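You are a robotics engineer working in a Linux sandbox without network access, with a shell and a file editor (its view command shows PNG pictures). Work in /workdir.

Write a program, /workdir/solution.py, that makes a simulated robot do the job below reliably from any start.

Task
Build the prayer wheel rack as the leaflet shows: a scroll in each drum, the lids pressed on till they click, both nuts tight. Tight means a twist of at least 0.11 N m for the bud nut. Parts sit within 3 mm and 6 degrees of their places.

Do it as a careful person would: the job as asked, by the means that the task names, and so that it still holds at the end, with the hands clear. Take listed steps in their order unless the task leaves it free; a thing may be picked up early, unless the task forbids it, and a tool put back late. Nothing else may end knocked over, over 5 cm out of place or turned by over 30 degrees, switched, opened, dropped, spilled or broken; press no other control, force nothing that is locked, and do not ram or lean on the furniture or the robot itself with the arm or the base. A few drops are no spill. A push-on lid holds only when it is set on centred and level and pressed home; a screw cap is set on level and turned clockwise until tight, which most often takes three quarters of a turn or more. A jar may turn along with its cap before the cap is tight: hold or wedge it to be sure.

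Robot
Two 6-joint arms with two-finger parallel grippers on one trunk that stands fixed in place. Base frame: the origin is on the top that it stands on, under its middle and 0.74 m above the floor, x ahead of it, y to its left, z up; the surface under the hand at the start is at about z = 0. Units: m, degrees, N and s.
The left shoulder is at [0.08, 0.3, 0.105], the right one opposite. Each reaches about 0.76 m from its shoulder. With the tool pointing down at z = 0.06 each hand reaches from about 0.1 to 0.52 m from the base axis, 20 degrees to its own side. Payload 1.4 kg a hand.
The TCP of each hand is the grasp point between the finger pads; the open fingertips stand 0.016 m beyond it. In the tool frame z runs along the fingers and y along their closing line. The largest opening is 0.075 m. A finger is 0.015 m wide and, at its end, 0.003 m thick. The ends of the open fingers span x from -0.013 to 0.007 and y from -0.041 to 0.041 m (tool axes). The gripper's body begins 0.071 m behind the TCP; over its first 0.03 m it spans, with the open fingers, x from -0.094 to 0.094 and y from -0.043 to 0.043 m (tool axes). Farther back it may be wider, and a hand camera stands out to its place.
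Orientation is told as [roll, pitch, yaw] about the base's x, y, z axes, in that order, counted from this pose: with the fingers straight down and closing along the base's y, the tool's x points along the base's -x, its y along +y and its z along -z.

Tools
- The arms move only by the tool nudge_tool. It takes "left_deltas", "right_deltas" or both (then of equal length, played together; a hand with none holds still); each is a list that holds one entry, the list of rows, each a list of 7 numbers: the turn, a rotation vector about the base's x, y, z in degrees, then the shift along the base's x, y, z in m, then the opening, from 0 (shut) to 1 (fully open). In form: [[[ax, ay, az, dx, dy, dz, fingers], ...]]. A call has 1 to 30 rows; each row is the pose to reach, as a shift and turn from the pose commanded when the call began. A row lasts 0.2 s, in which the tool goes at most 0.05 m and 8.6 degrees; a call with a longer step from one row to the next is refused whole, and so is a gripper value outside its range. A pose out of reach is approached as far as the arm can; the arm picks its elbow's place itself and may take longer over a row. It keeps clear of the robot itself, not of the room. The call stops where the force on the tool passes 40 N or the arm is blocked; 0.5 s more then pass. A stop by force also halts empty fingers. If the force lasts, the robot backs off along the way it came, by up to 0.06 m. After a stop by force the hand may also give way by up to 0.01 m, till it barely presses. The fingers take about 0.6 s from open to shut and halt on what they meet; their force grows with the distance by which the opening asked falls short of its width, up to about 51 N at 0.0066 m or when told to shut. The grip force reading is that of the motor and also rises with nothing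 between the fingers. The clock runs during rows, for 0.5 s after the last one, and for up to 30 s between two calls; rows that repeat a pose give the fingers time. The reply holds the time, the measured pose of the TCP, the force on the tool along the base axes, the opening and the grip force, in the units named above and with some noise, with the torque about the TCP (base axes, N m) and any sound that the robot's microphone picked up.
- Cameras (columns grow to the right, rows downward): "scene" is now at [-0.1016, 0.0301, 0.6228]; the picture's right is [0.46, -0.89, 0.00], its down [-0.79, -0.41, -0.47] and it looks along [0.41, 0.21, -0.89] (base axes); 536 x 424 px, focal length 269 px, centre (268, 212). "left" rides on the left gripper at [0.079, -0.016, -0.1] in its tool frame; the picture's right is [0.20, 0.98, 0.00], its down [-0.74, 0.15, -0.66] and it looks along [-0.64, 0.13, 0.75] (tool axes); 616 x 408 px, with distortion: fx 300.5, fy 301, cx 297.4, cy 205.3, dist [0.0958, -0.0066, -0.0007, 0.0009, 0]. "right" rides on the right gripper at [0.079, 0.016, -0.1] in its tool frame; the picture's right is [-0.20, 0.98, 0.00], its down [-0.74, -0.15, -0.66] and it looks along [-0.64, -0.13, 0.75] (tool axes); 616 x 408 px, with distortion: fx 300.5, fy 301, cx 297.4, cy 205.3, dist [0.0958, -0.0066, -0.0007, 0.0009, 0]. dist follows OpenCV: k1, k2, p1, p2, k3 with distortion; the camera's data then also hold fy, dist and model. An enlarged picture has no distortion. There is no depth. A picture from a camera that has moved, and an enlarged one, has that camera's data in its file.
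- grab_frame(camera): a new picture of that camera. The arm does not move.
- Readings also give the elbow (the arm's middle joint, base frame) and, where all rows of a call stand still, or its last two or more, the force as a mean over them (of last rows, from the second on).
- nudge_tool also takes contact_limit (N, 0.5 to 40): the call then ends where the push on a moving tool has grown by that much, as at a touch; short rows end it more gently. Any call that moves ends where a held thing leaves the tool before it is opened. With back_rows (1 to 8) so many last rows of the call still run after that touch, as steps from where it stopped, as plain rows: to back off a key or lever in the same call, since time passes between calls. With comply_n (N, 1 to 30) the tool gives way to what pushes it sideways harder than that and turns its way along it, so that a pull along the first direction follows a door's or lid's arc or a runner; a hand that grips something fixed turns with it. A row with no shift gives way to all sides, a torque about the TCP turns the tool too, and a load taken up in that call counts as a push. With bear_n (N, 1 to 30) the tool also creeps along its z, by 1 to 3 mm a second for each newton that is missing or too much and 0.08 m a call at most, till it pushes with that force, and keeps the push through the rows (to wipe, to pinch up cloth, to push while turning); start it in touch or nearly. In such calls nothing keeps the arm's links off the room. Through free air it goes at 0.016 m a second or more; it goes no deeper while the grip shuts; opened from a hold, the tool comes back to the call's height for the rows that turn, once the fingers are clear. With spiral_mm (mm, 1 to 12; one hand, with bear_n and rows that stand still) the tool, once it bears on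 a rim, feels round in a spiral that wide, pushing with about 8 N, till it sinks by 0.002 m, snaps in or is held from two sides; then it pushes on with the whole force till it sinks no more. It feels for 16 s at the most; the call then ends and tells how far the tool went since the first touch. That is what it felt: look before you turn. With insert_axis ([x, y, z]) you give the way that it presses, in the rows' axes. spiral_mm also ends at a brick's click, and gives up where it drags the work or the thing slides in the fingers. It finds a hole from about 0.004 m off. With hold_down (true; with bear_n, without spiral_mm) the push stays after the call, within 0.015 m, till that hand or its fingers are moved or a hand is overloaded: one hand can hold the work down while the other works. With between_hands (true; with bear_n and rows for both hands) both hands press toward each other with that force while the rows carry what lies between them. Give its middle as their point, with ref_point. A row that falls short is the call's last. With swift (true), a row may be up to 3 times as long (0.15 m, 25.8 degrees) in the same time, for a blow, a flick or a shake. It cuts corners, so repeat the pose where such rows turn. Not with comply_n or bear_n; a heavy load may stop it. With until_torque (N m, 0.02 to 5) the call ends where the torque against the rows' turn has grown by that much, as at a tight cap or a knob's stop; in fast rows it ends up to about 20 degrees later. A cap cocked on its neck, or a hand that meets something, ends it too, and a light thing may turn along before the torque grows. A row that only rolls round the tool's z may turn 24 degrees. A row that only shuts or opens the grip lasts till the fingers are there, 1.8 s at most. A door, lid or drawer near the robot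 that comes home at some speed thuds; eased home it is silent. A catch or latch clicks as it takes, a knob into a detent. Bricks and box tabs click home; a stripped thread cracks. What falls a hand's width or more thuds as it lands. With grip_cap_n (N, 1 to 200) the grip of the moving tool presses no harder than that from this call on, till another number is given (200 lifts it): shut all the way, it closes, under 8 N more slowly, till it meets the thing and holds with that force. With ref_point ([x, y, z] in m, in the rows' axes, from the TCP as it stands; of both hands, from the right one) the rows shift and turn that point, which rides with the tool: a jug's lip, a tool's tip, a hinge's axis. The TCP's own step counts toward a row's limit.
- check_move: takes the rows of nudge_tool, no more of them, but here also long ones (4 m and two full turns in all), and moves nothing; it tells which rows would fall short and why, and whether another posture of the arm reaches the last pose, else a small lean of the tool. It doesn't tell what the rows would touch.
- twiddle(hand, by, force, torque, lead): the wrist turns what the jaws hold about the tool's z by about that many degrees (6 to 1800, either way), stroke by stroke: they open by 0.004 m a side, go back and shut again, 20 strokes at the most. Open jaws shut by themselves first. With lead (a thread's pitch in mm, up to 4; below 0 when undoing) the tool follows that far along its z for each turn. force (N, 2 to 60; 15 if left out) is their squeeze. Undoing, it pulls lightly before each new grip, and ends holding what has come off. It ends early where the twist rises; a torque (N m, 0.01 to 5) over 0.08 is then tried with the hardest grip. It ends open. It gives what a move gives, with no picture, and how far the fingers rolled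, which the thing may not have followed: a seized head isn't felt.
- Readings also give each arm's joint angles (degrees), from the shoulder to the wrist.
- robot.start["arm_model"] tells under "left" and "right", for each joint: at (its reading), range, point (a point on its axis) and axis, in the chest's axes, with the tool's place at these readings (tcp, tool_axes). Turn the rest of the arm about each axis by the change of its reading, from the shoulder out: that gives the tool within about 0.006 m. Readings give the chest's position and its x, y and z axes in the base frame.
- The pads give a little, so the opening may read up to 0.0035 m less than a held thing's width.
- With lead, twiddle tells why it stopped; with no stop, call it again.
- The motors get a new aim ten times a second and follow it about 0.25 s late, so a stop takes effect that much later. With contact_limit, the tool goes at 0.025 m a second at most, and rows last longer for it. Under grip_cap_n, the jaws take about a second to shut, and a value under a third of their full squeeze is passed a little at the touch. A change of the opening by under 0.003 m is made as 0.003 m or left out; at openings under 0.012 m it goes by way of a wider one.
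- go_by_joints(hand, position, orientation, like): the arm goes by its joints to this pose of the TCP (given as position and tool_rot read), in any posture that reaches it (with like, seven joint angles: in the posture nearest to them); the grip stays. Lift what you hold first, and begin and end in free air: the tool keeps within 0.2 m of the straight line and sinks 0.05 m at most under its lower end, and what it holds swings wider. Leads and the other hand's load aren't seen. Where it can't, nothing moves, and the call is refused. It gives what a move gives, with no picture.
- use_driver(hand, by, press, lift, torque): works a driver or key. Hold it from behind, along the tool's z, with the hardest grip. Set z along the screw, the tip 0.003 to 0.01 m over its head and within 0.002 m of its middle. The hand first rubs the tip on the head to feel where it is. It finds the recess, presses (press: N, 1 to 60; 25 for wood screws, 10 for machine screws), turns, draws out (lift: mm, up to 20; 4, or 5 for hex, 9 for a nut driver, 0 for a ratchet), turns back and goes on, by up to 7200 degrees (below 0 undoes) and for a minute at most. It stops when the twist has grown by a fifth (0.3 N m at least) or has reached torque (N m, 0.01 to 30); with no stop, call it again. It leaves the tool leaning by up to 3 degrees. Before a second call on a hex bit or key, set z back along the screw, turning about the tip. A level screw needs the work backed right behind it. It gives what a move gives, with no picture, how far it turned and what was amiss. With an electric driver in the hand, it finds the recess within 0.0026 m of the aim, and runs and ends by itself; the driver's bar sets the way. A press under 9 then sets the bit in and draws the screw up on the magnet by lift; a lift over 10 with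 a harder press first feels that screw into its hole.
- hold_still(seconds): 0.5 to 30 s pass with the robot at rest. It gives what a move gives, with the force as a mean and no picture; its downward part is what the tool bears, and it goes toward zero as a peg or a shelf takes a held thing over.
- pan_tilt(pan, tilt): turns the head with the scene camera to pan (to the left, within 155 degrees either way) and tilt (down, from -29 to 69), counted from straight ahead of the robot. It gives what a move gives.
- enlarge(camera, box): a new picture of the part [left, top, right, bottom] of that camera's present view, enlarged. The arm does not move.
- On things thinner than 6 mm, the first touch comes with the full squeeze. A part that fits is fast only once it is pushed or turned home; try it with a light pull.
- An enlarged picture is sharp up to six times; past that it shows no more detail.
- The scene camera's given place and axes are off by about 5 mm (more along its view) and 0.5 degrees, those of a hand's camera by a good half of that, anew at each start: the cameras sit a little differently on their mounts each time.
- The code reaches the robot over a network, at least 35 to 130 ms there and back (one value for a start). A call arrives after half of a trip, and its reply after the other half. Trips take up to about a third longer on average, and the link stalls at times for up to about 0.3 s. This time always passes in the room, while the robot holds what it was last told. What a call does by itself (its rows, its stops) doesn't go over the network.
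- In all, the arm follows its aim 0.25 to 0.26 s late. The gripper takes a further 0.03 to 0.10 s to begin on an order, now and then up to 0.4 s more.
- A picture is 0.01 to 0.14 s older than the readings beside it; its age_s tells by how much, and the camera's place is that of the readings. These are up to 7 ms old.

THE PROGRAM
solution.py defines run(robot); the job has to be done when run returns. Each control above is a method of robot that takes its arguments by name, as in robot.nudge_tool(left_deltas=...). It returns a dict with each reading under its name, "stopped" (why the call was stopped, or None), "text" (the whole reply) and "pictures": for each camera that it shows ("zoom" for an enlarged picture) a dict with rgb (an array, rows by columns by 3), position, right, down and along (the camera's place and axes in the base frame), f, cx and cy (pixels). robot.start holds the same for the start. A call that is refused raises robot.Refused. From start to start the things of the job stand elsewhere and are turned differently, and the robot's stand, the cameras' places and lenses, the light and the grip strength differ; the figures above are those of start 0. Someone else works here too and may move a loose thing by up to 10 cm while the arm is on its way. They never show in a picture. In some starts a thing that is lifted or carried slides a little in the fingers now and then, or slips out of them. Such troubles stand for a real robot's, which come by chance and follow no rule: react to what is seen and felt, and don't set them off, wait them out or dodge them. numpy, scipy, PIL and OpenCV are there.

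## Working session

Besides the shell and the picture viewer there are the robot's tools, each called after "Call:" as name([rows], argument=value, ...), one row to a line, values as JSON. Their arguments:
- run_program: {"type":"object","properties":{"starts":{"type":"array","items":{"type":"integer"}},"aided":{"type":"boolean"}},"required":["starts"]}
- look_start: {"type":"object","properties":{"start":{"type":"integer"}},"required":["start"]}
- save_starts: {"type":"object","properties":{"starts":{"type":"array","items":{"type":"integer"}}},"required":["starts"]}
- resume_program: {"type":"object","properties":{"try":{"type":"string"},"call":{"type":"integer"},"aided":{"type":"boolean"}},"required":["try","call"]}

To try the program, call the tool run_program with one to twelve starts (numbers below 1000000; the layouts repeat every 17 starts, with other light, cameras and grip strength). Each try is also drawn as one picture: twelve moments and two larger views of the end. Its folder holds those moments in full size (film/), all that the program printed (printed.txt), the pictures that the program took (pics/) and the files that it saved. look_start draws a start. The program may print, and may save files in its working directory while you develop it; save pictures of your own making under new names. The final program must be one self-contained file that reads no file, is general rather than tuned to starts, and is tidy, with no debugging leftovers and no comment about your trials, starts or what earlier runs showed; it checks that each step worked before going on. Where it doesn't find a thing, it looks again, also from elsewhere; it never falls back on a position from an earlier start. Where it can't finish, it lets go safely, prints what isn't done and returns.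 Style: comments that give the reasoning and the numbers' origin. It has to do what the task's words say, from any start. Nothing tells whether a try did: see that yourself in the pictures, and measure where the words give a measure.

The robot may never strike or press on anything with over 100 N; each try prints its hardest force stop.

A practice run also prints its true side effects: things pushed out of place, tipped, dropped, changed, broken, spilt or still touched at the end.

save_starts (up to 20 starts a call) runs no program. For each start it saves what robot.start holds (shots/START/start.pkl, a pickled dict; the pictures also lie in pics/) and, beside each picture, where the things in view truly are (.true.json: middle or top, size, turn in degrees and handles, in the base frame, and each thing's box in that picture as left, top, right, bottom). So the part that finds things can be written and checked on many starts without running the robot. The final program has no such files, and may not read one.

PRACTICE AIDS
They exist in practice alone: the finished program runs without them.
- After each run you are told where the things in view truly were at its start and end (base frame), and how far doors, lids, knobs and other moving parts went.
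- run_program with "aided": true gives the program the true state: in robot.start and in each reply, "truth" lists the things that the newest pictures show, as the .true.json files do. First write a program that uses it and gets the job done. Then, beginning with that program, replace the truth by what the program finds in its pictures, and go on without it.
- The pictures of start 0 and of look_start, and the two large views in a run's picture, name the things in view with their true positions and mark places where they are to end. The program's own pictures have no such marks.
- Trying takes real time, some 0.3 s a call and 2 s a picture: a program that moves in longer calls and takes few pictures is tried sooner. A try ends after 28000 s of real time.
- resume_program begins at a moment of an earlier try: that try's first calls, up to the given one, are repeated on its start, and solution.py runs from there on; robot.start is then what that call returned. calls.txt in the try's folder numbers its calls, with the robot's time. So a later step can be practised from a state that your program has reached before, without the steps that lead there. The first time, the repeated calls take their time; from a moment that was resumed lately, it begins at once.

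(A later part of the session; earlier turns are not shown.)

```bash
cd /workdir && grep -c "[0-9] thing " runs/044_start*/log.txt; grep -n "PERCHED\|IN_HAND =\|ON_TABLE =" src/*.py | cut -c1-220; cat src/e_world.py
```

```text
runs/044_start199/log.txt:16
runs/044_start206/log.txt:17
runs/044_start207/log.txt:16
runs/044_start211/log.txt:16
runs/044_start219/log.txt:16
runs/044_start220/log.txt:16
src/e_world.py:14:ON_TABLE = (on_table(0.3), on_table(4, 1.5), on_table(40, 10))
src/e_world.py:15:PERCHED = spread((2, 2, 0.5), (1, 1, 6))
src/e_world.py:16:IN_HAND = (spread((0.15, 0.3, 0.1), 0.15), spread((1.5, 6, 1), (4, 1, 4)), spread((3, 20, 2), (10, 1.5, 10)))
src/g_skills.py:377:        rig.belief.loosen(part.slot, PERCHED)
src/h_job.py:64:        doubt = PERCHED if kind.name == "rail" else spread((1, 1, 0.1), (0.5, 0.5, 2))


# ---------------------------------------------------------------------------------------------
# Looking: finding the things, keeping track of them, and mapping what else stands on the table
# ---------------------------------------------------------------------------------------------

CELL = 0.01
GRID = np.stack([*np.meshgrid(np.arange(-0.35, 0.95, CELL), np.arange(-1.1, 1.1, CELL), indexing="ij"),
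                 np.zeros((130, 220))], -1)
ROUND = ("bush", "nut", "scroll", "lid", "drum")
EITHER_WAY_UP = ("bush", "scroll")
FOUND = 0.42  # the share of its outline by which a thing counts as seen; 0.6 to 0.9 is usual
# How far a thing may have moved since it was last seen; the smaller doubts are tried first.
ON_TABLE = (on_table(0.3), on_table(4, 1.5), on_table(40, 10))
PERCHED = spread((2, 2, 0.5), (1, 1, 6))
IN_HAND = (spread((0.15, 0.3, 0.1), 0.15), spread((1.5, 6, 1), (4, 1, 4)), spread((3, 20, 2), (10, 1.5, 10)))


def from_bases(P):
    """Distance on the table to the nearer arm's base."""
    return np.hypot(P[..., 0] - 0.06, np.abs(P[..., 1]) - 0.3)


def settled(T):
    """A pose made level, and set on the table or on the stand's base, whichever is nearer."""
    return shift(*T[:2, 3], BASE_TOP * MM * (T[2, 3] > BASE_TOP / 2 * MM)) @ turn(2, heading(T[:3, 0]))


def disc(radius):
    return cv2.getStructuringElement(cv2.MORPH_ELLIPSE, (2 * int(radius) + 1,) * 2)


def silhouette(view, shapes, T):
    mask = np.zeros(view.size[::-1], np.uint8)
    for shape in shapes:
        points = apply(T, shape.outline(inv(T)[:3, 3])[0])
        points = points[points[:, 2] > 0.02]
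        if len(points) > 2:
            uv = np.clip(view.project(points), -3000, 3000)
            cv2.fillConvexPoly(mask, cv2.convexHull(np.round(uv).astype(np.int32)), 1)
    return mask


def colour_cast(picture):
    """By how much a camera shows the table, just in front of the robot, off its average colour."""
    view = View(picture)
    points = apply(inv(view.told), GRID[norm(GRID - (0.3, 0, 0), axis=-1) < 0.35])
    uv = view.project(points)
    uv = uv[view.shows(uv, points[:, 2]) & (sample(view.maps["wood"], uv) > 0.9)]
    return np.median(sample(view.hue, uv), 0) - WOOD if len(uv) > 30 else np.zeros(2)


def plain(view):
    """In warm light a wall comes close to the table's colour, but there is still a step between the
    two. This marks the regions, bounded by such steps, of which next to nothing is as warm as wood."""
    warmth = cv2.GaussianBlur(view.warmth, (0, 0), 1)
    even = cv2.morphologyEx(warmth, cv2.MORPH_GRADIENT, disc(3)) < 0.15  # the step is 0.3 to 0.4
    labels = cv2.connectedComponents(even.astype(np.uint8))[1]
    surplus = np.bincount(labels.ravel(), (warmth.ravel() > WOOD.sum() - 0.1) - 0.1)
    return (even & (surplus[labels] < 0)).astype(np.float32)


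class Rig:
    """The robot with what is known about it and about the table."""

    def __init__(self, robot):
        self.robot, self.belief = robot, Belief()
        self.arms = [Arm(self, hand) for hand in SIDE]
        self.head_mount = self.belief.add(spread(0.5, (5, 5, 8)))
        self.pan, self.clicked, self.chance = None, False, np.random.default_rng(0)
        self.stand, self.things, self.done = None, [], []
        self.fronts = []  # places where the clutter is known to be the leaflet's front
        self.lost = {}  # by name, where a part was last known to be before it fell or went missing
        self.casts = {name: colour_cast(robot.start["pictures"][name]) for name in ("scene", *SIDE)}
        self.bare, self.covered, self.searched, self.pale, self.printed = np.zeros((5,) + GRID.shape[:2], bool)
        self.map_clutter()

    def call(self, name, **arguments):
        try:
            reply = getattr(self.robot, name)(**arguments)
        except self.robot.Refused as refusal:
            raise Setback(f"{name} was refused: {refusal}") from refusal
        count_call(name, reply)  #DEV
        self.clicked |= bool(re.search("snap|click", str(reply.get("heard"))))
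        for arm in self.arms if "left_position" in reply else ():
            arm.take(reply)
        return reply

    def other(self, arm):
        return self.arms[arm is self.arms[0]]

    def loose(self, name=None):
        return [t for t in self.things if t.kind and not t.carrier and name in (None, t.name)]

    def seated(self, name):
        return [t for t in self.things if t.name == name and t.carrier is self.stand]

    def missing(self, name):
        return len(self.open_places(name)) > sum(t.name == name for t in self.things)

    def open_places(self, name):
        return [place for place in KINDS[name].places if (name, place) not in self.done]

    def lose(self, part, fell=False):
        """Strike a part off the list. If it fell, it may also have knocked a neighbour over."""
        log("lost", part.name, part.middle())  #DEV
        self.things.remove(part)
        self.lost[part.name] = part.middle()
        for other in self.loose():
            other.doubtful |= other.name in ROUND and fell and norm((other.middle() - part.middle())[:2]) < 0.08

    def finish(self, part):
        """From now on a part counts as a piece of the stand."""
        self.things.remove(part)
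        self.done.append((part.name, part.place))
        self.stand.shapes, self.clicked = assembly(self.done), False
        for arm in self.arms:
            arm.aim, arm.shunned = None, []

    def picture(self, arm=None, box=None):
        """A view from that arm's camera (or the scene camera). It holds until the robot moves."""
        name = arm.hand if arm else "scene"
        picture = (self.call("enlarge", camera=name, box=box)["pictures"]["zoom"] if box else
                   self.call("grab_frame", camera=name)["pictures"][name])
        if not self.casts[name].any():  # it hasn't had the table in view so far
            self.casts[name] = colour_cast(picture)
        view = View(picture, self.casts[name])
        view.arm, x = arm, lambda: self.belief.x
        if arm:
            view.slots = np.r_[arm.slots(), arm.mount]
            view.camera = lambda: arm.pose() @ arm.lens @ step(x()[arm.mount])
        else:
            view.slots, view.camera = self.head_mount, lambda: view.told @ step(x()[self.head_mount])
        balls = [FIXED_BALLS] + [a.balls() if a is not arm else link_balls(a.hand, a.true(a.q))[:6] for a in self.arms]
        balls = carried(inv(view.camera()), np.vstack(balls))
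        balls = balls[np.argsort(-balls[:, 2])]
        for (u, v), (_, _, depth, radius) in zip(view.project(balls[:, :3]), balls):
            if depth > 1.5 * radius and abs(u) + abs(v) < 5000:  # the links' corners stand out a little
                cv2.circle(view.robot, (int(u), int(v)), int(1.15 * view.f[0] * radius / depth), depth, -1)
        return view

    def closer(self, view, point, size):
        """The view enlarged to that far round a point, or the view itself where that gains little."""
        p = apply(inv(view.camera()), point)
        half = np.maximum(view.f[1] * size * norm(p) / p[2] ** 2 / view.size[1], 1 / 12) * view.size
        if p[2] < 0.05 or half[0] > 0.3 * view.size[0]:
            return view
        middle = np.clip(view.project(p), half + 1, view.size - half - 1)
        return self.picture(view.arm, [int(v) for v in np.r_[middle - half, middle + half]])

    def screens(self, view, T, size, but=None):
        """What may hide something of that size at T before the camera."""
        to_camera, found = inv(view.camera()), []
        for thing in self.things:
            pose = to_camera @ thing.pose()
            apart = norm(unit(pose[:3, 3]) - unit(T[:3, 3]))
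            if thing is not but and apart < 1.2 * (size / norm(T[:3, 3]) + thing.size / norm(pose[:3, 3])):
                found.append((pose, thing.shapes))
        if view.arm:
            found.append((to_camera @ view.arm.pose(), finger_shapes(view.arm.width)))
        return found

    def measure(self, view, shapes, pose, slots, others):
        """Fit shapes to a view near where they are expected. Returns the share of their outline
        that was found (0 for a fit that can't be right), and what there is to learn from it."""
        prior, J, cov = self.belief.predict(pose, slots)

        def merit(found):
            d = gap(prior, found[0])
            return found[2] * min(found[3] / 40, 1) - 0.002 * d @ inv(cov) @ d

        best = fit(view, shapes, prior, prior, cov, others)
        blur = np.sqrt(np.trace(cov[3:, 3:])) * view.f[0] / norm(prior[:3, 3])  # in pixels
        for seed in range(int(np.clip(blur / 2.5, best[2] < 0.7, 4))):  # one search alone can go astray
            start = search(view, shapes, prior, 2 * cov, others, seed)
            best = max(best, fit(view, shapes, start, prior, cov, others), key=merit)
        T, after, share, count = best
        d = gap(prior, T)
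        share *= min(count / 22, 1) * (d @ inv(cov) @ d < 36) * (norm(d[3:]) < 0.125)  # things are moved by 0.1 at most
        show_fit(view, shapes, prior, T, others, cov, after, share, count, share > FOUND)  #DEV
        return share, (pose, J, cov, T, after)

    def seek(self, view, thing):
        """Measure a thing of the job."""
        def pose():
            return thing.seen(view.camera())

        return self.measure(view, thing.shapes, pose, np.r_[view.slots, thing.slots(), thing.bias],
                            self.screens(view, pose(), thing.size, thing))

    def observe(self, view, thing, *doubts):
        """Find a thing in a view, allowing in turn for its having shifted by each of the doubts.
        A wider search finds false matches more easily, so it has to do clearly better."""
        known = self.belief.P
        best = FOUND, known, None
        for level, doubt in enumerate(doubts or (0.0,)):
            if best[0] < 0.62:
                self.belief.P = known.copy()
                self.belief.loosen(thing.slot, doubt)
                share, lesson = self.seek(view, thing)
                if share > best[0] + (0.2 if best[2] else 0.12 * bool(level)):
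                    best = share, self.belief.P, lesson
        self.belief.P = best[1]
        if best[2]:
            self.belief.learn(*best[2])
        return bool(best[2])

    def in_sight(self, view, thing):
        """Whether most of a thing's outline should show in a view."""
        T = inv(view.camera()) @ thing.pose()
        P, N, _ = outline(thing.shapes, T, self.screens(view, T, thing.size, thing))
        return T[2, 3] > 0.05 and in_pixels(view, T, P, N)[3].sum() > 0.6 * len(outline(thing.shapes, T)[0])

    def observe_landmarks(self, view):
        """Things whose places are known tell where a hand's camera truly is."""
        for thing in [self.stand] + self.loose():
            if not thing.doubtful and self.in_sight(view, thing) and norm((thing.pose() - view.camera())[:3, 3]) < 0.6:
                self.observe(view, thing)

    def observe_fingers(self, view):
        """The fingers in their own camera's picture tell how the camera sits on the hand."""
        arm = view.arm
        share, lesson = self.measure(view, finger_shapes(arm.width), lambda: inv(view.camera()) @ arm.pose(), arm.mount, ())
        if share > 0.6:
            self.belief.learn(*lesson)

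    def from_stand(self, point):
        """How far from the stand's base a point is, seen from above; below 0 over it."""
        return SHAPES["stand"][0].distance(apply(inv(self.stand.pose()), np.r_[point[:2], BASE_TOP / 2 * MM]))

    def explained(self, view, margin=3 * MM, but_base=False):
        """The pixels taken up by the robot and by the things already known, with a margin."""
        to_camera, mask = inv(view.camera()), view.robot < FAR
        for thing in self.things + [view.arm] * bool(view.arm):
            T = to_camera @ thing.pose()
            if T[2, 3] > 0.03:
                shapes = finger_shapes(thing.width) if thing is view.arm else thing.shapes[but_base and thing is self.stand:]
                mask |= cv2.dilate(silhouette(view, shapes, T), disc(1.5 + view.f[0] * margin / T[2, 3])) > 0
        return mask

    def likeness(self, view, shapes, pose, cov, ground=("wood",)):
        """How well a model, searched for near a pose, matches: its score (0 if it doesn't) and pose."""
        camera = view.camera()
        prior, _, unsure = self.belief.predict(lambda: inv(view.camera()) @ pose, view.slots)
        cov, others = cov + unsure * bool(view.arm), self.screens(view, prior, 0.16 if shapes[0].colour == "red" else 0.06)
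        T, share, count = prior, 0, 0
        for seed in range(3 if view.arm else 1):  # from close by, half an outline can hold a search fast
            if not seed or 0.3 < share < 0.65:
                found = fit(view, shapes, search(view, shapes, T, cov, others, seed, count=240), prior, cov, others)
                T, _, share, count = max(found, (T, None, share, count), key=lambda entry: entry[2])
        body = silhouette(view, [s for s in shapes if s.colour != "steel"], T)
        rim = cv2.dilate(body, disc(2 + view.f[0] * 4 * MM / T[2, 3])) > cv2.dilate(body, disc(1))
        body, rim = (body > 0) & view.fresh, rim & view.fresh
        if share < 0.45 or count < 0.55 * len(outline(shapes, T)[0]) or not body.any() or not rim.any():
            return 0, None
        material = view.maps[shapes[0].colour]
        fill, spill, wood = material[body].mean(), material[rim].mean(), sum(view.maps[k][rim].mean() for k in ground)
        log("  like", [k for k in SHAPES if SHAPES[k] is shapes], (camera @ T)[:3, 3], "share %.2f fill %.2f spill %.2f wood %.2f" % (share, fill, spill, wood))  #DEV
        # A part is filled with its material and has table round it; the leaflet's drawings have paper.
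        return (share + fill - 2 * spill if fill > 0.55 and spill < 0.35 and wood > 0.3 else 0), camera @ T

    def adopt(self, view, name, spot, tilt=0):
        """Add a thing to the list that stands on the table or on the stand's base, if it is seen there."""
        cov, seen = on_table(15, 10 if tilt % 180 else 0.1 if name in ROUND else 3), inv(view.camera()) @ spot
        for twin in self.loose(name):  # from another side, a known part can seem to be some 2 cm off
            if norm((twin.pose() - spot)[:2, 3]) < 0.03:
                if not self.observe(view, twin, 0.0, cov):
                    self.things.remove(twin)
                elif norm((twin.pose() - view.camera() @ seen)[:2, 3]) < 0.8 * twin.kind.width:
                    return False
        thing = Thing(self.belief, name, settled(view.camera() @ seen), cov, tilt)
        if self.observe(view, thing):
            self.things.append(thing)
            self.stand, thing.doubtful = thing if name == "stand" else self.stand, name in self.lost and name in ROUND
            if name not in self.lost:  # it may have passed for clutter, with the table that it hides
                self.covered &= thing.distance(GRID) > 0.07
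            log("found", name, thing.middle(), "tilt", tilt, "heading %.0f" % heading(spot[:3, 0]))  #DEV
            return True
        return False

    def find_lacquered(self, view, name):
        """Look for the stand or the rail: the red as seen from above is matched with a rectangle."""
        base = SHAPES[name][0]
        uv = view.project(apply(inv(view.camera()), GRID.reshape(-1, 3) + 1.5 * base.half[2] * UP))
        shown = view.inside(uv) & (sample((~self.explained(view)).astype(np.float32), uv) > 0.5)
        red = ((2 * sample(view.maps["red"], uv) - 1) * shown).reshape(GRID.shape[:2]).astype(np.float32)
        offsets, yaws, scores = np.mgrid[-20:21, -20:21].transpose(1, 2, 0) * CELL, np.arange(0, 180, 4), []
        for yaw in yaws:
            beyond = (np.abs(offsets @ turn(2, yaw)[:2, :2]) - base.half[:2]).max(-1)
            inner, band = ramp(beyond, CELL / 2, -CELL / 2), (beyond > CELL) & (beyond < 3 * CELL)
            scores.append(cv2.filter2D(red, -1, inner / inner.sum() - 0.5 * band / band.sum()))
        scores = np.array(scores) * (from_bases(GRID) < 0.8)
        for _ in range(3):
            k, i, j = np.unravel_index(scores.argmax(), scores.shape)
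            if scores[k, i, j] < 0.4:
                break
            close = self.closer(view, GRID[i, j] + 0.03 * UP, 0.2)
            close.fresh = ~self.explained(close)
            score, pose = self.likeness(close, SHAPES[name], shift(*GRID[i, j]) @ turn(2, yaws[k]),
                                        spread((0.7, 0.7, 4), (25, 15, 6)))
            if score and self.adopt(close, name, pose):
                return
            scores[:, norm(GRID - GRID[i, j], axis=-1) < 0.06] = 0

    def scan(self, view):
        """Bring the list of things in line with a view: drop what has gone, add what is new."""
        to_camera = inv(view.camera())
        for part in self.loose():
            T = to_camera @ part.pose()
            P = outline(part.shapes, T, self.screens(view, T, part.size, part))[0]
            points = apply(T, 0.6 * P + 0.2 * part.kind.height * UP)
            uv = view.project(points)
            uv = uv[view.shows(uv, points[:, 2])]
            if len(uv) > 0.7 * len(outline(part.shapes, T)[0]):
                own = cv2.dilate(view.maps[part.shapes[0].colour], disc(view.f[0] * 6 * MM / T[2, 3]))
                if sample(own, uv).mean() < 0.25 and sample(view.maps["wood"] + view.maps["red"], uv).mean() > 0.7:
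                    self.lose(part)
        for name in ("stand", "rail"):
            if not any(t.name == name for t in self.things) and (self.stand or name == "stand"):
                self.find_lacquered(view, name)
        tried = []
        while True:
            brass = (view.maps["metal"] > 0.3) & ~self.explained(view)
            if any(self.missing(name) and self.from_stand(point) < 0.05 for name, point in self.lost.items()):
                brass |= (view.maps["gold"] > view.maps["red"] + 0.3) & ~self.explained(view, but_base=True)
            _, _, stats, middles = cv2.connectedComponentsWithStats(brass.astype(np.uint8))
            for area, middle in sorted(zip(stats[1:, 4], map(tuple, middles[1:])), reverse=True):
                point = view.on_level(view.camera(), np.array(middle), 0.012)
                if point is None or from_bases(point) > 0.85 or any(norm(point - p) < 0.012 for p in tried):
                    continue
                # A bush, the smallest part, shows some 300 square mm; the largest about ten times that.
                if 80 < area * (apply(to_camera, point)[2] / view.f[0] / MM) ** 2 < 12000 and area >= 3:
                    tried.append(point)
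                    if self.identify(self.closer(view, point, 0.06), point):
                        break
            else:
                return

    def matches(self, view, name, point, fallen):
        """How well a kind of round part matches on the ray to a point: upright on the table or, if it
        may have fallen, at any of its rests and on the stand's base too. Gives (score, name, spot, tilt)."""
        eye, found = view.camera()[:3, 3], []
        for tilt, level in itertools.product((0,) + TIPPED[name].rests * fallen, (0, BASE_TOP * MM)[:1 + fallen]):
            rest, turned = lying(name, tilt), bool(tilt % 180)
            height = level + apply(rest, KINDS[name].height / 2 * UP)[2]
            centre = eye + (point - eye) * (eye[2] - height) / (eye[2] - point[2])
            if fallen and (self.from_stand(centre) > 0.01 if level else self.from_stand(centre) < 0):
                continue
            cov = moved_on(spread((0.7, 0.7, 18 if turned else 0.1), (10, 10, 2)), rest)
            for yaw in range(0, 180 if name in EITHER_WAY_UP else 360, 45) if turned else (0,):
                score, pose = self.likeness(view, SHAPES[name], shift(*centre[:2], level) @ turn(2, yaw) @ rest, cov,
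                                            ("wood", "red")[:1 + fallen])
                found += [(score, name, pose @ inv(rest), tilt)] if score else []
        return found

    def identify(self, view, point):
        """Try each kind of round part at a spot of brass colour, and adopt the best that matches."""
        view.fresh, matches = ~self.explained(view, MM, bool(self.lost)), []
        for name in ROUND:
            fallen = name in self.lost and self.missing(name) and self.from_clutter(point * [1, 1, 0]) > -0.02
            matches += self.matches(view, name, point, bool(fallen))
        score, *match = max(matches, key=lambda match: match[0], default=(0,))
        return score > 1.0 and self.adopt(view, *match)

    def rests_seen(self, view, part):
        """The matches, at all of its rests, for a part that is already on the list."""
        self.things.remove(part)
        view.fresh = ~self.explained(view, MM, True)
        keep_view(self, view, part)  #DEV
        matches = self.matches(view, part.name, part.middle(), True)
        self.things.append(part)
        return matches

    def note_table(self, view):
        """Note where a view shows bare table, and where something that isn't of the job covers it."""
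        points = apply(inv(view.camera()), GRID)
        uv = view.project(points)
        near = cv2.dilate(self.explained(view, 8 * MM).astype(np.uint8), disc(0.03 * view.f[0]))
        shown = view.inside(uv) & (points[..., 2] > 0.05)
        tinted = view.maps["wood"] * plain(view)
        wood = sample(view.maps["wood"] - tinted, uv) > 0.5
        self.bare |= shown & wood & ((self.walls > 0) | (not view.arm))  # the scene camera knows walls best
        self.searched |= shown & wood
        other = shown & ~wood & (sample(near, uv) == 0)
        self.covered |= other & bool(self.stand)  # until it is found, the stand would pass for clutter
        self.pale |= other & (sample(view.maps["wall"] + tinted, uv) > 0.5)
        self.printed |= other & (sample(view.maps["red"], uv) > 0.9)
        self.map_clutter()

    def map_clutter(self):
        """Signed distances to the patches that were never seen bare (jars, leaflet), and to the walls.
        A wall is wide and pale, reaches to the map's border, has none of the leaflet's red drawings,
        and goes on where an arm hides it."""
        def shaped(mask, *steps):
            for operation, cells in steps:
                mask = cv2.morphologyEx(mask.astype(np.uint8), operation, disc(cells)) > 0
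            return mask

        def distances(mask):
            outside, inside = (cv2.distanceTransform(m.astype(np.uint8), cv2.DIST_L2, 5) for m in (~mask, mask))
            return (np.minimum(outside, 50) - np.minimum(inside, 50) - 1) * CELL

        self.clutter = distances(shaped(self.covered & ~self.bare, (cv2.MORPH_OPEN, 1), (cv2.MORPH_CLOSE, 2)))
        free = shaped(self.bare, (cv2.MORPH_OPEN, 2)) | (from_bases(GRID) < 0.13)
        free |= shaped(self.printed & ~self.bare, (cv2.MORPH_OPEN, 1), (cv2.MORPH_DILATE, 10))
        wide = shaped(self.pale & ~free, (cv2.MORPH_OPEN, 5))
        labels = cv2.connectedComponents(np.pad(wide, 3, constant_values=True).astype(np.uint8))[1]
        self.walls = distances(shaped(labels[3:-3, 3:-3] == labels[0, 0], (cv2.MORPH_CLOSE, 15)) & ~free)

    def from_clutter(self, P):
        """Clearance of points from the clutter. Its height isn't seen: it is taken to be a jar's at
        the edge, and to rise steeply behind that. The leaflet's front slopes up from the table at 58 degrees."""
        d, walls = (sample(image, (P[..., 1::-1] - GRID[0, 0, 1::-1]) / CELL) for image in (self.clutter, self.walls))
        clear = np.maximum(d, P[..., 2] - np.clip(0.115 - 3 * (d + 0.03), 0.115, 0.3))
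        for point in self.fronts:
            sloping = np.maximum(clear, 0.87 * (d + CELL) + 0.5 * P[..., 2])
            clear = np.where(norm((P - point)[..., :2], axis=-1) < 0.2, sloping, clear)
        return np.minimum(clear, walls)

    def overview(self, pan):
        """The scene camera's view at that pan, tilted so as to take in 0.1 to 1 m from the post."""
        if pan != self.pan:
            self.call("pan_tilt", pan=pan, tilt=58)
            self.pan = pan
        return self.picture()

    def survey(self):
        for pan in (60, 0, -60)[::1 if self.pan == 60 else -1]:
            view = self.overview(pan)
            if self.stand and self.in_sight(view, self.stand):
                # Seen from several pans, the stand also shows how the camera sits on the head.
                self.observe(self.closer(view, self.stand.middle(), 0.2), self.stand, *ON_TABLE)
            self.scan(view)
            self.note_table(view)
```

```bash
cd /workdir && grep "SETBACK" runs/044_start220/log.txt | cut -c1-200; grep "grope\|threaded rail\|SEATED rail" runs/044_start199/log.txt runs/044_start206/log.txt | cut -c1-200
```

```text
 252  217.3 SETBACK the drum isn't where the move was planned 
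 697  591.3 SETBACK the rail isn't seen where it was 
1101  993.2 SETBACK the right hand doesn't come to rest at the stand 
1166 1037.2 SETBACK the right hand doesn't come to rest at the stand 
runs/044_start199/log.txt: 684  529.8 grope [-1.62 -2.05]
runs/044_start199/log.txt: 687  536.5 grope [-5.86 -6.28]
runs/044_start199/log.txt: 688  536.5 threaded rail 0 0 [-0.    0.16  0.01  1.74 -1.68 -5.76]
runs/044_start199/log.txt: 692  540.7 SEATED rail 0 True [ -0.2    0.62 117.79]
runs/044_start199/log.txt: 737  568.1 grope [-26.66   0.73]
runs/044_start199/log.txt: 740  574.8 grope [-8.94 -4.52]
runs/044_start199/log.txt: 744  577.7 SEATED rail 0 True [ -0.     0.05 105.67]
runs/044_start206/log.txt: 717  542.6 grope [-8.75 -3.89]
runs/044_start206/log.txt: 718  542.6 threaded rail 0 0 [-0.6  -1.36 -0.19  0.09 -1.04 -6.54]
runs/044_start206/log.txt: 722  545.3 SEATED rail 0 True [ -0.14  -0.6  119.42]
runs/044_start206/log.txt: 755  571.3 grope [  1.64 -24.17]
runs/044_start206/log.txt: 758  578.0 grope [  0.09 -17.51]
runs/044_start206/log.txt: 761  584.9 grope [-5.23 -7.75]
runs/044_start206/log.txt: 765  587.6 SEATED rail 0 True [ -0.32  -1.09 117.42]
runs/044_start206/log.txt: 825  634.4 grope [-24.31  -0.53]
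runs/044_start206/log.txt: 828  641.0 grope [-18.86   0.79]
runs/044_start206/log.txt: 831  648.0 grope [-18.7    1.06]
runs/044_start206/log.txt: 834  654.9 grope [-18.77   1.19]
runs/044_start206/log.txt: 899  707.8 grope [-1.85 -1.04]
runs/044_start206/log.txt: 902  714.5 grope [ 0.83 -3.04]
runs/044_start206/log.txt: 905  721.1 grope [ 1.7  -3.91]
runs/044_start206/log.txt: 908  728.3 grope [-0.28 -3.44]
runs/044_start206/log.txt: 909  728.3 threaded rail 0 0 [-1.35  0.78 -0.72 -9.66  2.86 -2.  ]
runs/044_start206/log.txt: 921  737.3 grope [-9.37 -9.4 ]
runs/044_start206/log.txt: 922  737.3 threaded rail 1 0 [-0.32  0.18  0.01  1.19  0.31 -8.1 ]
runs/044_start206/log.txt: 926  741.1 SEATED rail 0 True [  0.04   0.12 105.75]
```

```bash
cd /workdir && grep "[0-9] thing \|[0-9] found \|[0-9] lost " runs/044_start206/log.txt | cut -c1-120; ./sg 044_start220 1075 1170 "align|gauge|put_on|threaded|SETB|held|set down" | cut -c1-170
```

```text
  17   14.6 found scroll [ 0.3891 -0.1293  0.0185] tilt 0 heading -0
  18   14.6 found drum [ 0.2351 -0.0163  0.024 ] tilt 0 heading 0
  19   14.6 found lid [0.1783 0.1013 0.013 ] tilt 0 heading 0
  23   14.6 found bush [ 0.0719 -0.0927  0.0045] tilt 0 heading 0
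  24   14.6 found nut [0.309  0.1004 0.0135] tilt 0 heading 0
  27   14.6 found bush [0.3693 0.1809 0.0045] tilt 0 heading 0
  30   20.9 found stand [ 0.2824 -0.2285  0.05  ] tilt 0 heading 90
  31   20.9 found rail [ 0.1944 -0.234   0.0075] tilt 0 heading 94
  33   20.9 found drum [ 0.1218 -0.1606  0.024 ] tilt 0 heading 0
  34   20.9 found lid [ 0.026  -0.5573  0.013 ] tilt 0 heading 0
  35   20.9 found scroll [ 0.3071 -0.4285  0.0185] tilt 0 heading -0
  36   20.9 found drum [ 0.3389 -0.5056  0.024 ] tilt 0 heading -0
  40   20.9 found bush [ 0.1949 -0.4164  0.0045] tilt 0 heading -0
  41   20.9 found bush [ 0.4042 -0.2295  0.0045] tilt 0 heading 0
  91   71.8 found lid [ 0.1585 -0.5769  0.013 ] tilt 0 heading 0
  92   71.8 found scroll [ 0.33   -0.6079  0.0185] tilt 0 heading -0
 104   87.3 found nut [ 0.1969 -0.4214  0.0135] tilt 0 heading 0
 104   87.3 thing scroll [ 0.3979 -0.1275  0.    ] -0.0 NoneType
 104   87.3 thing drum [ 0.2423 -0.0132  0.    ] 0.0 NoneType
 104   87.3 thing lid [ 0.1851  0.1047 -0.    ] 0.0 NoneType
 104   87.3 thing bush [ 0.079  -0.0889 -0.    ] 0.0 NoneType
 104   87.3 thing nut [0.3156 0.1038 0.    ] 0.0 NoneType
 104   87.3 thing bush [ 0.3756  0.1841 -0.    ] 0.0 NoneType
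 104   87.3 thing stand [ 0.2886 -0.232   0.0001] 89.7 NoneType
 104   87.3 thing rail [ 0.2007 -0.238   0.    ] 94.3 NoneType
 104   87.3 thing drum [ 0.1283 -0.1647 -0.    ] 0.0 NoneType
 104   87.3 thing lid [ 0.0327 -0.5617 -0.    ] 0.0 NoneType
 104   87.3 thing scroll [ 0.3138 -0.4327  0.    ] -0.0 NoneType
 104   87.3 thing drum [ 0.3458 -0.5099 -0.0001] 0.0 NoneType
 104   87.3 thing bush [ 0.2013 -0.4203  0.    ] -0.0 NoneType
 104   87.3 thing bush [ 0.4103 -0.2333 -0.    ] 0.0 NoneType
 104   87.3 thing lid [ 0.1592 -0.5766 -0.    ] 0.0 NoneType
 104   87.3 thing scroll [ 0.3302 -0.6074  0.0001] -0.0 NoneType
 104   87.3 thing nut [ 0.1969 -0.4214  0.    ] 0.0 NoneType
1079 979.2 align stand 0 off 4.26 [0.1 1.56 0.97 1.25 1.33 -10.79]
1083 981.6 align stand 1 off 3.09 [0.02 1.09 0.47 1.71 0.24 -6.93]
1087 984.0 align stand 2 off 2.35 [-0. 0.97 0.09 0.74 0.12 -6.3 ]
1091 986.3 align stand 3 off 2.30 [-0.07 0.98 0.01 0.98 0.1 -5.75]
1095 988.6 align stand 4 off 3.21 [0.09 0.92 -0.33 -0.38 -2.03 -6.51]
1099 991.0 align stand 5 off 3.17 [0.01 0.9 -0.39 0.06 -2.06 -6.36]
1101 993.2 SETBACK the right hand doesn't come to rest at the stand 
1104 995.4 TEXT go_by_joints 
1125 1008.3 put_on nut -128 facing 15 drop 0.0 cost 1.59
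1138 1019.4 gauge [0.56 -0.24 -0. 1.03 0.3 1.34]
1138 1019.4 ERR nut view -3.4 lat -1.6 up 0.6 dist 137 | z 1.3 true [528. -317. 135.]
1138 1019.4 gauged [0.53 0.11 -0.05 3.26 -0.04 0.28] [-0.0023 -0.0144 -0.0292]
1138 1019.4 ERR nut view -1.1 lat -1.7 up 0.3 dist 137 | z 0.5 true [528. -317. 135.]
1144 1023.1 align stand 0 off 4.84 [-0.09 1.29 0.8 2.34 1.84 -10.26]
1148 1025.7 align stand 1 off 3.37 [-0.17 1.1 0.43 0.1 1.32 -8.83]
1152 1028.0 align stand 2 off 2.35 [-0.33 1.03 0.16 -0.34 0.51 -6.38]
1156 1030.3 align stand 3 off 3.07 [-0.44 0.92 -0.12 0.19 -2.08 -5.7 ]
1160 1032.6 align stand 4 off 3.19 [-0.42 0.77 -0.19 0.87 -1.96 -6.14]
1164 1034.8 align stand 5 off 3.50 [-0.39 0.84 -0.39 -0.19 -1.93 -8.06]
1166 1037.2 SETBACK the right hand doesn't come to rest at the stand 
1169 1039.4 TEXT go_by_joints 
```

```bash
cd /workdir && cat src/d_arm.py
```

```text
# ---------------------------------------------------------------------------------------------
# What is known only roughly: joint zeros, camera mounts and the things' poses share one Kalman
# filter, so that every picture improves both the things' places and the arm that took it.
# ---------------------------------------------------------------------------------------------

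class Setback(Exception):
    """A step didn't work out; the job looks again and tries anew."""


class Belief:
    def __init__(self):
        self.x, self.P = np.zeros(0), np.zeros((0, 0))

    def add(self, cov):
        slot = len(self.x) + np.arange(len(cov))
        self.x, self.P = np.pad(self.x, (0, len(cov))), np.pad(self.P, (0, len(cov)))
        self.loosen(slot, cov)
        return slot

    def loosen(self, slot, cov, keep=1.0):
        """Keep that share of what is known about these numbers, and add new doubt."""
        keep = keep * np.ones(len(slot))
        self.x[slot] *= keep
        self.P[slot] *= keep[:, None]
        self.P[:, slot] *= keep
        self.P[np.ix_(slot, slot)] += cov

    def predict(self, pose, slots):
        """For a function that gives a pose: its value, its slope and its covariance."""
        T, J, tiny = pose(), np.zeros((6, len(self.x))), 1e-5
        for i in np.unique(slots):
            self.x[i] += tiny
            J[:, i] = gap(T, pose()) / tiny
            self.x[i] -= tiny
        return T, J, J @ self.P @ J.T + spread(0.03, 0.1)

    def learn(self, pose, J, before, T, after):
        """Take in that this pose, expected with covariance before, is T with covariance after."""
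        gain = self.P @ J.T @ inv(before)
        for _ in range(3):  # repeated, since the first errors are too large for one linear step
            self.x += gain @ gap(pose(), T)
        self.P -= gain @ (before - after) @ gain.T
        self.P = (self.P + self.P.T) / 2

    def impose(self, pose, slots, T, cov):
        """Take in that a pose is T, to within the covariance cov."""
        prior, J, before = self.predict(pose, slots)
        after = inv(inv(before) + inv(cov))
        self.learn(pose, J, before, prior @ step(after @ inv(cov) @ gap(prior, T)), after)


def on_table(mm, degrees=0.1):
    """Covariance of something that stands flat, its place and heading known that well."""
    return spread((0.1, 0.1, degrees), (mm, mm, 0.15))


class Thing:
    """A rigid thing whose pose is given in that of its carrier: the table, the stand or an arm."""

    def __init__(self, belief, name, pose, cov, tilt=0):
        self.belief, self.name, self.shapes = belief, name, SHAPES[name]
        self.size, self.slot = 0.16 if name in ("stand", "rail") else 0.045, belief.add(0 * cov)
        self.put(None, pose, cov, tilt)
        self.place, self.doubtful = None, False  # where on the stand it sits; if it may have fallen over
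        # Highlights lead a fit astray alike in every picture: in tilt (rad) and in distance (as a
        # share of it), and most of all on the small, faceted nut.
        shine = {"nut": 1, "stand": 0.005, "rail": 0.005}.get(name, 0.17)
        self.bias = belief.add(np.diag([0.05, 0.05, 0.022]) ** 2 * shine ** 2)

    def put(self, carrier, local, cov, tilt=0):
        """Give it a new pose. For a part that lies on the table at a tilt, that is the spot under it."""
        self.carrier, self.anchor, self.tilt = carrier, local, tilt
        self.kind, self.rest = (TIPPED if tilt else KINDS).get(self.name), lying(self.name, 0 if carrier else tilt)
        self.belief.loosen(self.slot, cov, keep=0)

    def local(self):
        return self.anchor @ step(self.belief.x[self.slot]) @ self.rest

    def middle(self):
        return apply(self.pose(), (self.kind.height / 2 if self.kind else 0.05) * UP)

    def pose(self):
        return self.carrier.pose() @ self.local() if self.carrier else self.local()

    def distance(self, P):
        """How far points lie outside it."""
        local = apply(inv(self.pose()), P)
        return np.min([shape.distance(local) for shape in self.shapes], 0)

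    def seen(self, camera):
        """Its pose before a camera as a fit would find it."""
        middle, (roll, pitch, far) = shift(z=self.kind.height / 2 if self.kind else 0), self.belief.x[self.bias]
        T = inv(camera) @ self.pose() @ middle @ step([roll, pitch, 0, 0, 0, 0])
        return shift(*far * T[:3, 3]) @ T @ inv(middle)

    def slots(self):
        return np.r_[self.slot, self.carrier.slots()] if self.carrier else self.slot


# Friction lets each joint trail its command by LAG degrees, and by LOADED more for each metre of
# lever that the arm's weight has on it (both measured by reversing). The joints' stiffness, in
# N m per radian, comes from the force readings with the fingers on the table.
LAG, LOADED = np.array([0.4, 0.2, 0.2, 0.85, 0.8, 0.85]), np.array([0, 3.6, 3.6, 2.2, 1.5, 0])
STIFFNESS = np.array([80, 80, 80, 10, 10, 10])
# What an arm's readings leave out, as standard deviations (from pictures of a known thing in many
# postures). Fixed: the joints' zeros (degrees), their sag (degrees per metre of lever) and a shift
# of the tool (m). Changing as the arm moves: the joints' play (degrees) and a further drift (m).
ZERO, SAG, OFFSET = np.array([1.5, 2.5, 3, 4, 3, 3]), np.full(4, 4.0), np.full(3, 0.03)
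PLAY, DRIFT = np.array([0.22, 0.12, 0.12, 0.2, 0.25, 0.3]), np.full(3, 0.002)


class Arm:
    """One arm. Postures q are motor readings; poses are where the tool is believed to be truly."""

    def __init__(self, rig, hand):
        self.rig, self.belief, self.hand = rig, rig.belief, hand
        # The fingertips are read to some millimetres in front of the arm, whatever the joints' errors.
        front = inverse(hand, shift(0.35, 0.3 * SIDE[hand], 0.1) @ DOWN)
        cov = np.diag(np.r_[ZERO, SAG, OFFSET, PLAY, DRIFT] ** 2)
        H = jacobian(hand, front)[3:] @ np.radians(self.effects(front))
        self.unknown = cov - cov @ H.T @ inv(H @ cov @ H.T + np.eye(3) * 0.007 ** 2) @ H @ cov
        self.slot = self.belief.add(self.unknown)
        self.mount = self.belief.add(spread(0.35, (2.5, 2.5, 4)))
        self.q, self.load, self.opening, self.lag = None, None, 1.0, np.zeros((2, 6))
        self.aim, self.shunned = None, []  # the pose it is working at, and those at which that failed
        self.bumps = []  # postures in which it has met something
        self.take(rig.robot.start)
        self.command, self.told, self.adrift = self.q.copy(), self.reading, False
        self.lens = inv(self.reading) @ View(rig.robot.start["pictures"][hand]).told

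    def take(self, reply):
        """Take over the readings of a reply."""
        j, side = reply[self.hand + "_joint angles"], SIDE[self.hand]
        q = np.array([-side * j[0], j[1], j[3], j[4], side * (j[5] - 90), side * j[6]])
        self.reading = shift(*reply[self.hand + "_position"])
        self.reading[:3, :3] = Rotation.from_euler(
            "xyz", reply[self.hand + "_tool_rot"], degrees=True).as_matrix() @ DOWN[:3, :3]
        if self.q is not None and np.abs(q - self.q).max() > 0.15:
            moved = np.abs(q - self.q)
            keep = np.exp(-np.r_[moved / 10, np.full(3, (norm(moved) / 50) ** 1.5)])
            fresh = np.r_[PLAY, DRIFT] ** 2 * (1 - keep ** 2) + np.r_[np.minimum(moved, 0.6 * PLAY), 0, 0, 0] ** 2
            self.belief.loosen(self.slot[-9:], np.diag(fresh), keep)
        self.q, self.angles, self.here, self.width = q, list(j), self.effects(q), reply[self.hand + "_gripper_width"]
        self.force, self.torque = np.array(reply[self.hand + "_ft_force"]), np.array(reply[self.hand + "_torque"])

    def levers(self, q):
        """For each joint, the lever that the weight of the arm beyond it has on it."""
        points = [T[..., :3, 3] for T in links(self.hand, q)]
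        axes = jacobian(self.hand, q)[..., :3, :]
        levers = [(np.cross(UP, np.mean(points[i + 1:], 0) - points[i]) * axes[..., i + 1]).sum(-1) for i in range(4)]
        return np.stack([0 * levers[0], *levers, 0 * levers[0]], -1)

    def leads(self, q):
        """By how much a command has to lead each joint to turn it down (first row) or up."""
        levers = self.levers(q)
        half = LAG + LOADED * np.abs(levers)
        carrying = self.bearing(q, np.zeros(3), -self.load.kind.weight) if self.load else 0
        return np.array([-half, half]) - 0.2 * LOADED * levers + carrying + self.lag

    def effects(self, q):
        """How many degrees each joint truly differs from its reading, per unit of each unknown."""
        J = jacobian(self.hand, q)
        Jt, sags = np.swapaxes(J, -1, -2), self.levers(q)[..., None, 1:5]
        shifts = np.degrees(np.linalg.solve(Jt @ J + np.eye(6) * 0.03 ** 2, Jt[..., 3:]))
        own = np.broadcast_to(np.eye(6), J.shape)
        return np.concatenate([own, own[..., 1:5] * sags, shifts, own, shifts], -1)

    def true(self, q):
        return q + self.effects(q) @ self.belief.x[self.slot]

    def pose(self):
        return forward(self.hand, self.q + self.here @ self.belief.x[self.slot])

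    def slots(self):
        return self.slot

    def balls(self, Q=None, every=1):
        """Arm and hand as they stand, or in an array of postures; the hand's balls may be thinned out."""
        true = self.true(self.q if Q is None else Q)
        hand = hand_balls(self.hand, self.width)[::-every] + [0, 0, 0, 0.002 * (every - 1)]
        return np.concatenate([link_balls(self.hand, true), carried(forward(self.hand, true), hand)], -2)

    def posture(self, T):
        """The readings at which the tool truly is at T (or at each of an array of poses)."""
        wanted = inverse(self.hand, T)
        fine = np.isfinite(wanted).all(-1)
        q = wanted[fine]
        for _ in range(5 if len(q) else 0):
            q = q + wanted[fine] - self.true(q)
        wanted[fine] = q
        return wanted

    def rows(self, commands):
        poses = forward(self.hand, commands)
        turns = Rotation.from_matrix(poses[:, :3, :3] @ self.told[:3, :3].T).as_rotvec(degrees=True)
        for before, vector in zip(turns, turns[1:]):  # past half a turn it has to grow on, not flip
            vector[:] = min(vector, vector - 360 * unit(vector), key=lambda v: norm(v - before))
        return [np.c_[turns, poses[:, :3, 3] - self.told[:3, 3], np.full(len(poses), self.opening)].tolist()]

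    def spaced(self, postures, stride=0.047, degrees=8.2, start=None):
        """The postures, with as many between them as keep each row within these steps."""
        out = [self.command if start is None else start]
        for q in postures:
            for count in itertools.count(1):
                way = np.linspace(out[-1], q, count + 1)
                T = forward(self.hand, way)
                turned = Rotation.from_matrix(T[1:, :3, :3] @ T[:-1, :3, :3].transpose(0, 2, 1)).magnitude()
                if norm(np.diff(T[:, :3, 3], axis=0), axis=1).max() <= stride and turned.max() <= np.radians(degrees):
                    break
            out += list(way[1:])
        return np.array(out[1:])

    def reachable(self, commands):
        """How many of these commands the robot would carry out before it has to keep clear of itself."""
        reply = self.rig.call("check_move", **{self.hand + "_deltas": self.rows(commands)})
        short = re.search(r"fall short: row (\d+)", reply["text"])
        if short: log("SHORT", self.hand, len(commands), commands[int(short[1]) - 1], reply["text"][:200])  #DEV
        return int(short[1]) - 1 if short else len(commands)

    def nudge(self, commands, **options):
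        reply = self.rig.call("nudge_tool", **{self.hand + "_deltas": self.rows(commands)}, **options)
        self.command, self.told = commands[-1], forward(self.hand, commands[-1])
        if reply["stopped"]:
            for arm in self.rig.arms:  # a stop resets the command of the arm at rest too
                arm.lose_track()
            raise Setback(f"the {self.hand} arm stopped: {reply['stopped']}")

    def send(self, commands, **options):
        """Give joint commands as rows, as far as the robot can follow them; tells if it could. A row
        that fell short would leave it unknown from which pose the next ones count."""
        commands = self.spaced(np.clip(commands, LIMITS[0] + 0.3, LIMITS[1] - 0.3))
        most = 30 if norm(np.array(self.rows(commands))[0, :, :3], axis=1).max() < 170 else 20
        for part in np.array_split(commands, (len(commands) + most - 1) // most):
            count = self.reachable(part)
            if count:
                self.nudge(part[:count], **options)
            if count < len(part):
                self.adrift = True  # it may be that the command isn't where it is taken to be
                return False
        return True

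    def lose_track(self):
        """Rows count from the last command, and a call that ends early leaves that near the tool."""
        self.command, self.told, self.adrift = self.q.copy(), self.reading, True

    def regain_track(self):
        """A move by joints goes to an absolute pose, so that the command is known again. Close to
        the robot's own body it is refused, and has to wait for the next time."""
        if self.adrift:
            command = self.q + max(36 - self.q[2], 0) * np.array([0, -0.5, 1, -0.5, 0, 0])  # 1 cm short of full reach
            T = forward(self.hand, command)
            angles = Rotation.from_matrix((T @ DOWN)[:3, :3]).as_euler("xyz", degrees=True)
            with contextlib.suppress(Setback):
                self.rig.call("go_by_joints", hand=self.hand, position=T[:3, 3].tolist(),
                              orientation=angles.tolist(), like=self.angles)
                self.command, self.told, self.adrift = command, T, False
                log("regained", self.hand, self.command - self.q)  #DEV

    def follow(self, path, learn=0.35, **options):
        """Pass through postures. Each joint's command leads by its friction lag, so that it arrives.
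        In free air the lags are corrected by the share learn of what is left, and a path that can't
        be followed is a Setback. With learn = 0 the arm may meet something, and goes as far as it can."""
        within = np.logical_and.accumulate(room_in_joints(np.array(path)) > 0)
        if learn and not within.all():
            raise Setback("a pose is out of reach")
        path = np.vstack([self.q, np.array(path)[within]])
        lead, commands, way, true = self.command - self.q, [self.command], np.zeros(6), self.true(path)
        for i in range(1, len(path)):
            ahead = true[i:] - true[i - 1]
            far = np.abs(ahead) > 0.12  # a joint with less to go is better left where it sticks
            first = np.sign(ahead[far.argmax(0), range(6)]) * far.any(0)
            way = np.where(first != 0, first, way)
            lead = np.where(way == 0, lead, np.where(way > 0, *self.leads(path[i])[::-1]))
            commands.append(path[i] + lead - np.where(way != 0, 0, true[i] - true[0]))
        whole = self.send(commands[1:] + commands[-1:], **options)
        left = path[-1] - self.q
        log("follow", self.hand, "miss", -left, "mm", (forward(self.hand, self.q) - forward(self.hand, path[-1]))[:3, 3] / MM, "way", way, "" if whole and within.all() else "CUT")  #DEV
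        if learn:
            error = gap(forward(self.hand, self.q), forward(self.hand, path[-1]))
            if not whole or norm(error[:3]) > np.radians(4) or norm(error[3:]) > 0.02:
                raise Setback(f"the {self.hand} arm fell short")
            for j in np.flatnonzero((true[-1] - true[max(len(true) - 3, 0)]) * way > 0.45):
                side = int(way[j] > 0)
                self.lag[side, j] = np.clip(self.lag[side, j] + learn * np.clip(left[j], -1, 1), -0.8, 0.8)

    def line(self, goal, stride=0.012, learn=0.35):
        """Take the tool straight to a pose, by that far a row."""
        start = self.pose()
        d = gap(start, goal)
        count = int(max(norm(d[3:]) / stride, norm(d[:3]) / (3 * stride))) + 1
        self.follow(self.posture(np.array([start @ step(d * t) for t in np.linspace(0, 1, count + 1)[1:]])), learn)

    def swing(self, postures):
        """Go through postures by the joints, easing off at the end so as not to overshoot."""
        path = self.spaced(postures, 0.04, 7.5, self.q)
        last = np.vstack([self.q, path])[-2]
        self.follow(np.vstack([path[:-1], last + 0.6 * (path[-1] - last), path[-1]]))

    def settle(self, goal):
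        """Arrive at a pose to about 0.5 mm. Small steps are lost in the friction, so the tool backs
        off upward and comes in with every joint turning, each the way it goes on as the tool sinks."""
        q, above = self.posture(np.array([goal, shift(z=5 * MM) @ goal]))
        side = np.where(np.abs(above - q) > 0.05, np.sign(above - q), np.where(self.command > self.q, -1, 1))
        back = side * np.maximum(np.abs(above - q), 0.6)
        self.follow([q + back, q + back, q + back / 2, q], learn=0.6)

    def bearing(self, q, point, force):
        """What has to be added to a command for a point of the tool to bear down with that force."""
        lever = forward(self.hand, self.true(q))[..., :3, :3] @ point
        wrench = -force * np.concatenate([np.cross(lever, UP), UP + 0 * lever], -1)
        return np.degrees((wrench[..., None] * jacobian(self.hand, self.true(q))).sum(-2) / STIFFNESS)

    def set_fingers(self, width, force=None):
        """Open to a width, or with a width of 0 grip with that force."""
        self.opening = min(width / OPEN, 1.0)
        self.nudge(self.command[None], **({"grip_cap_n": force} if force else {}))
```

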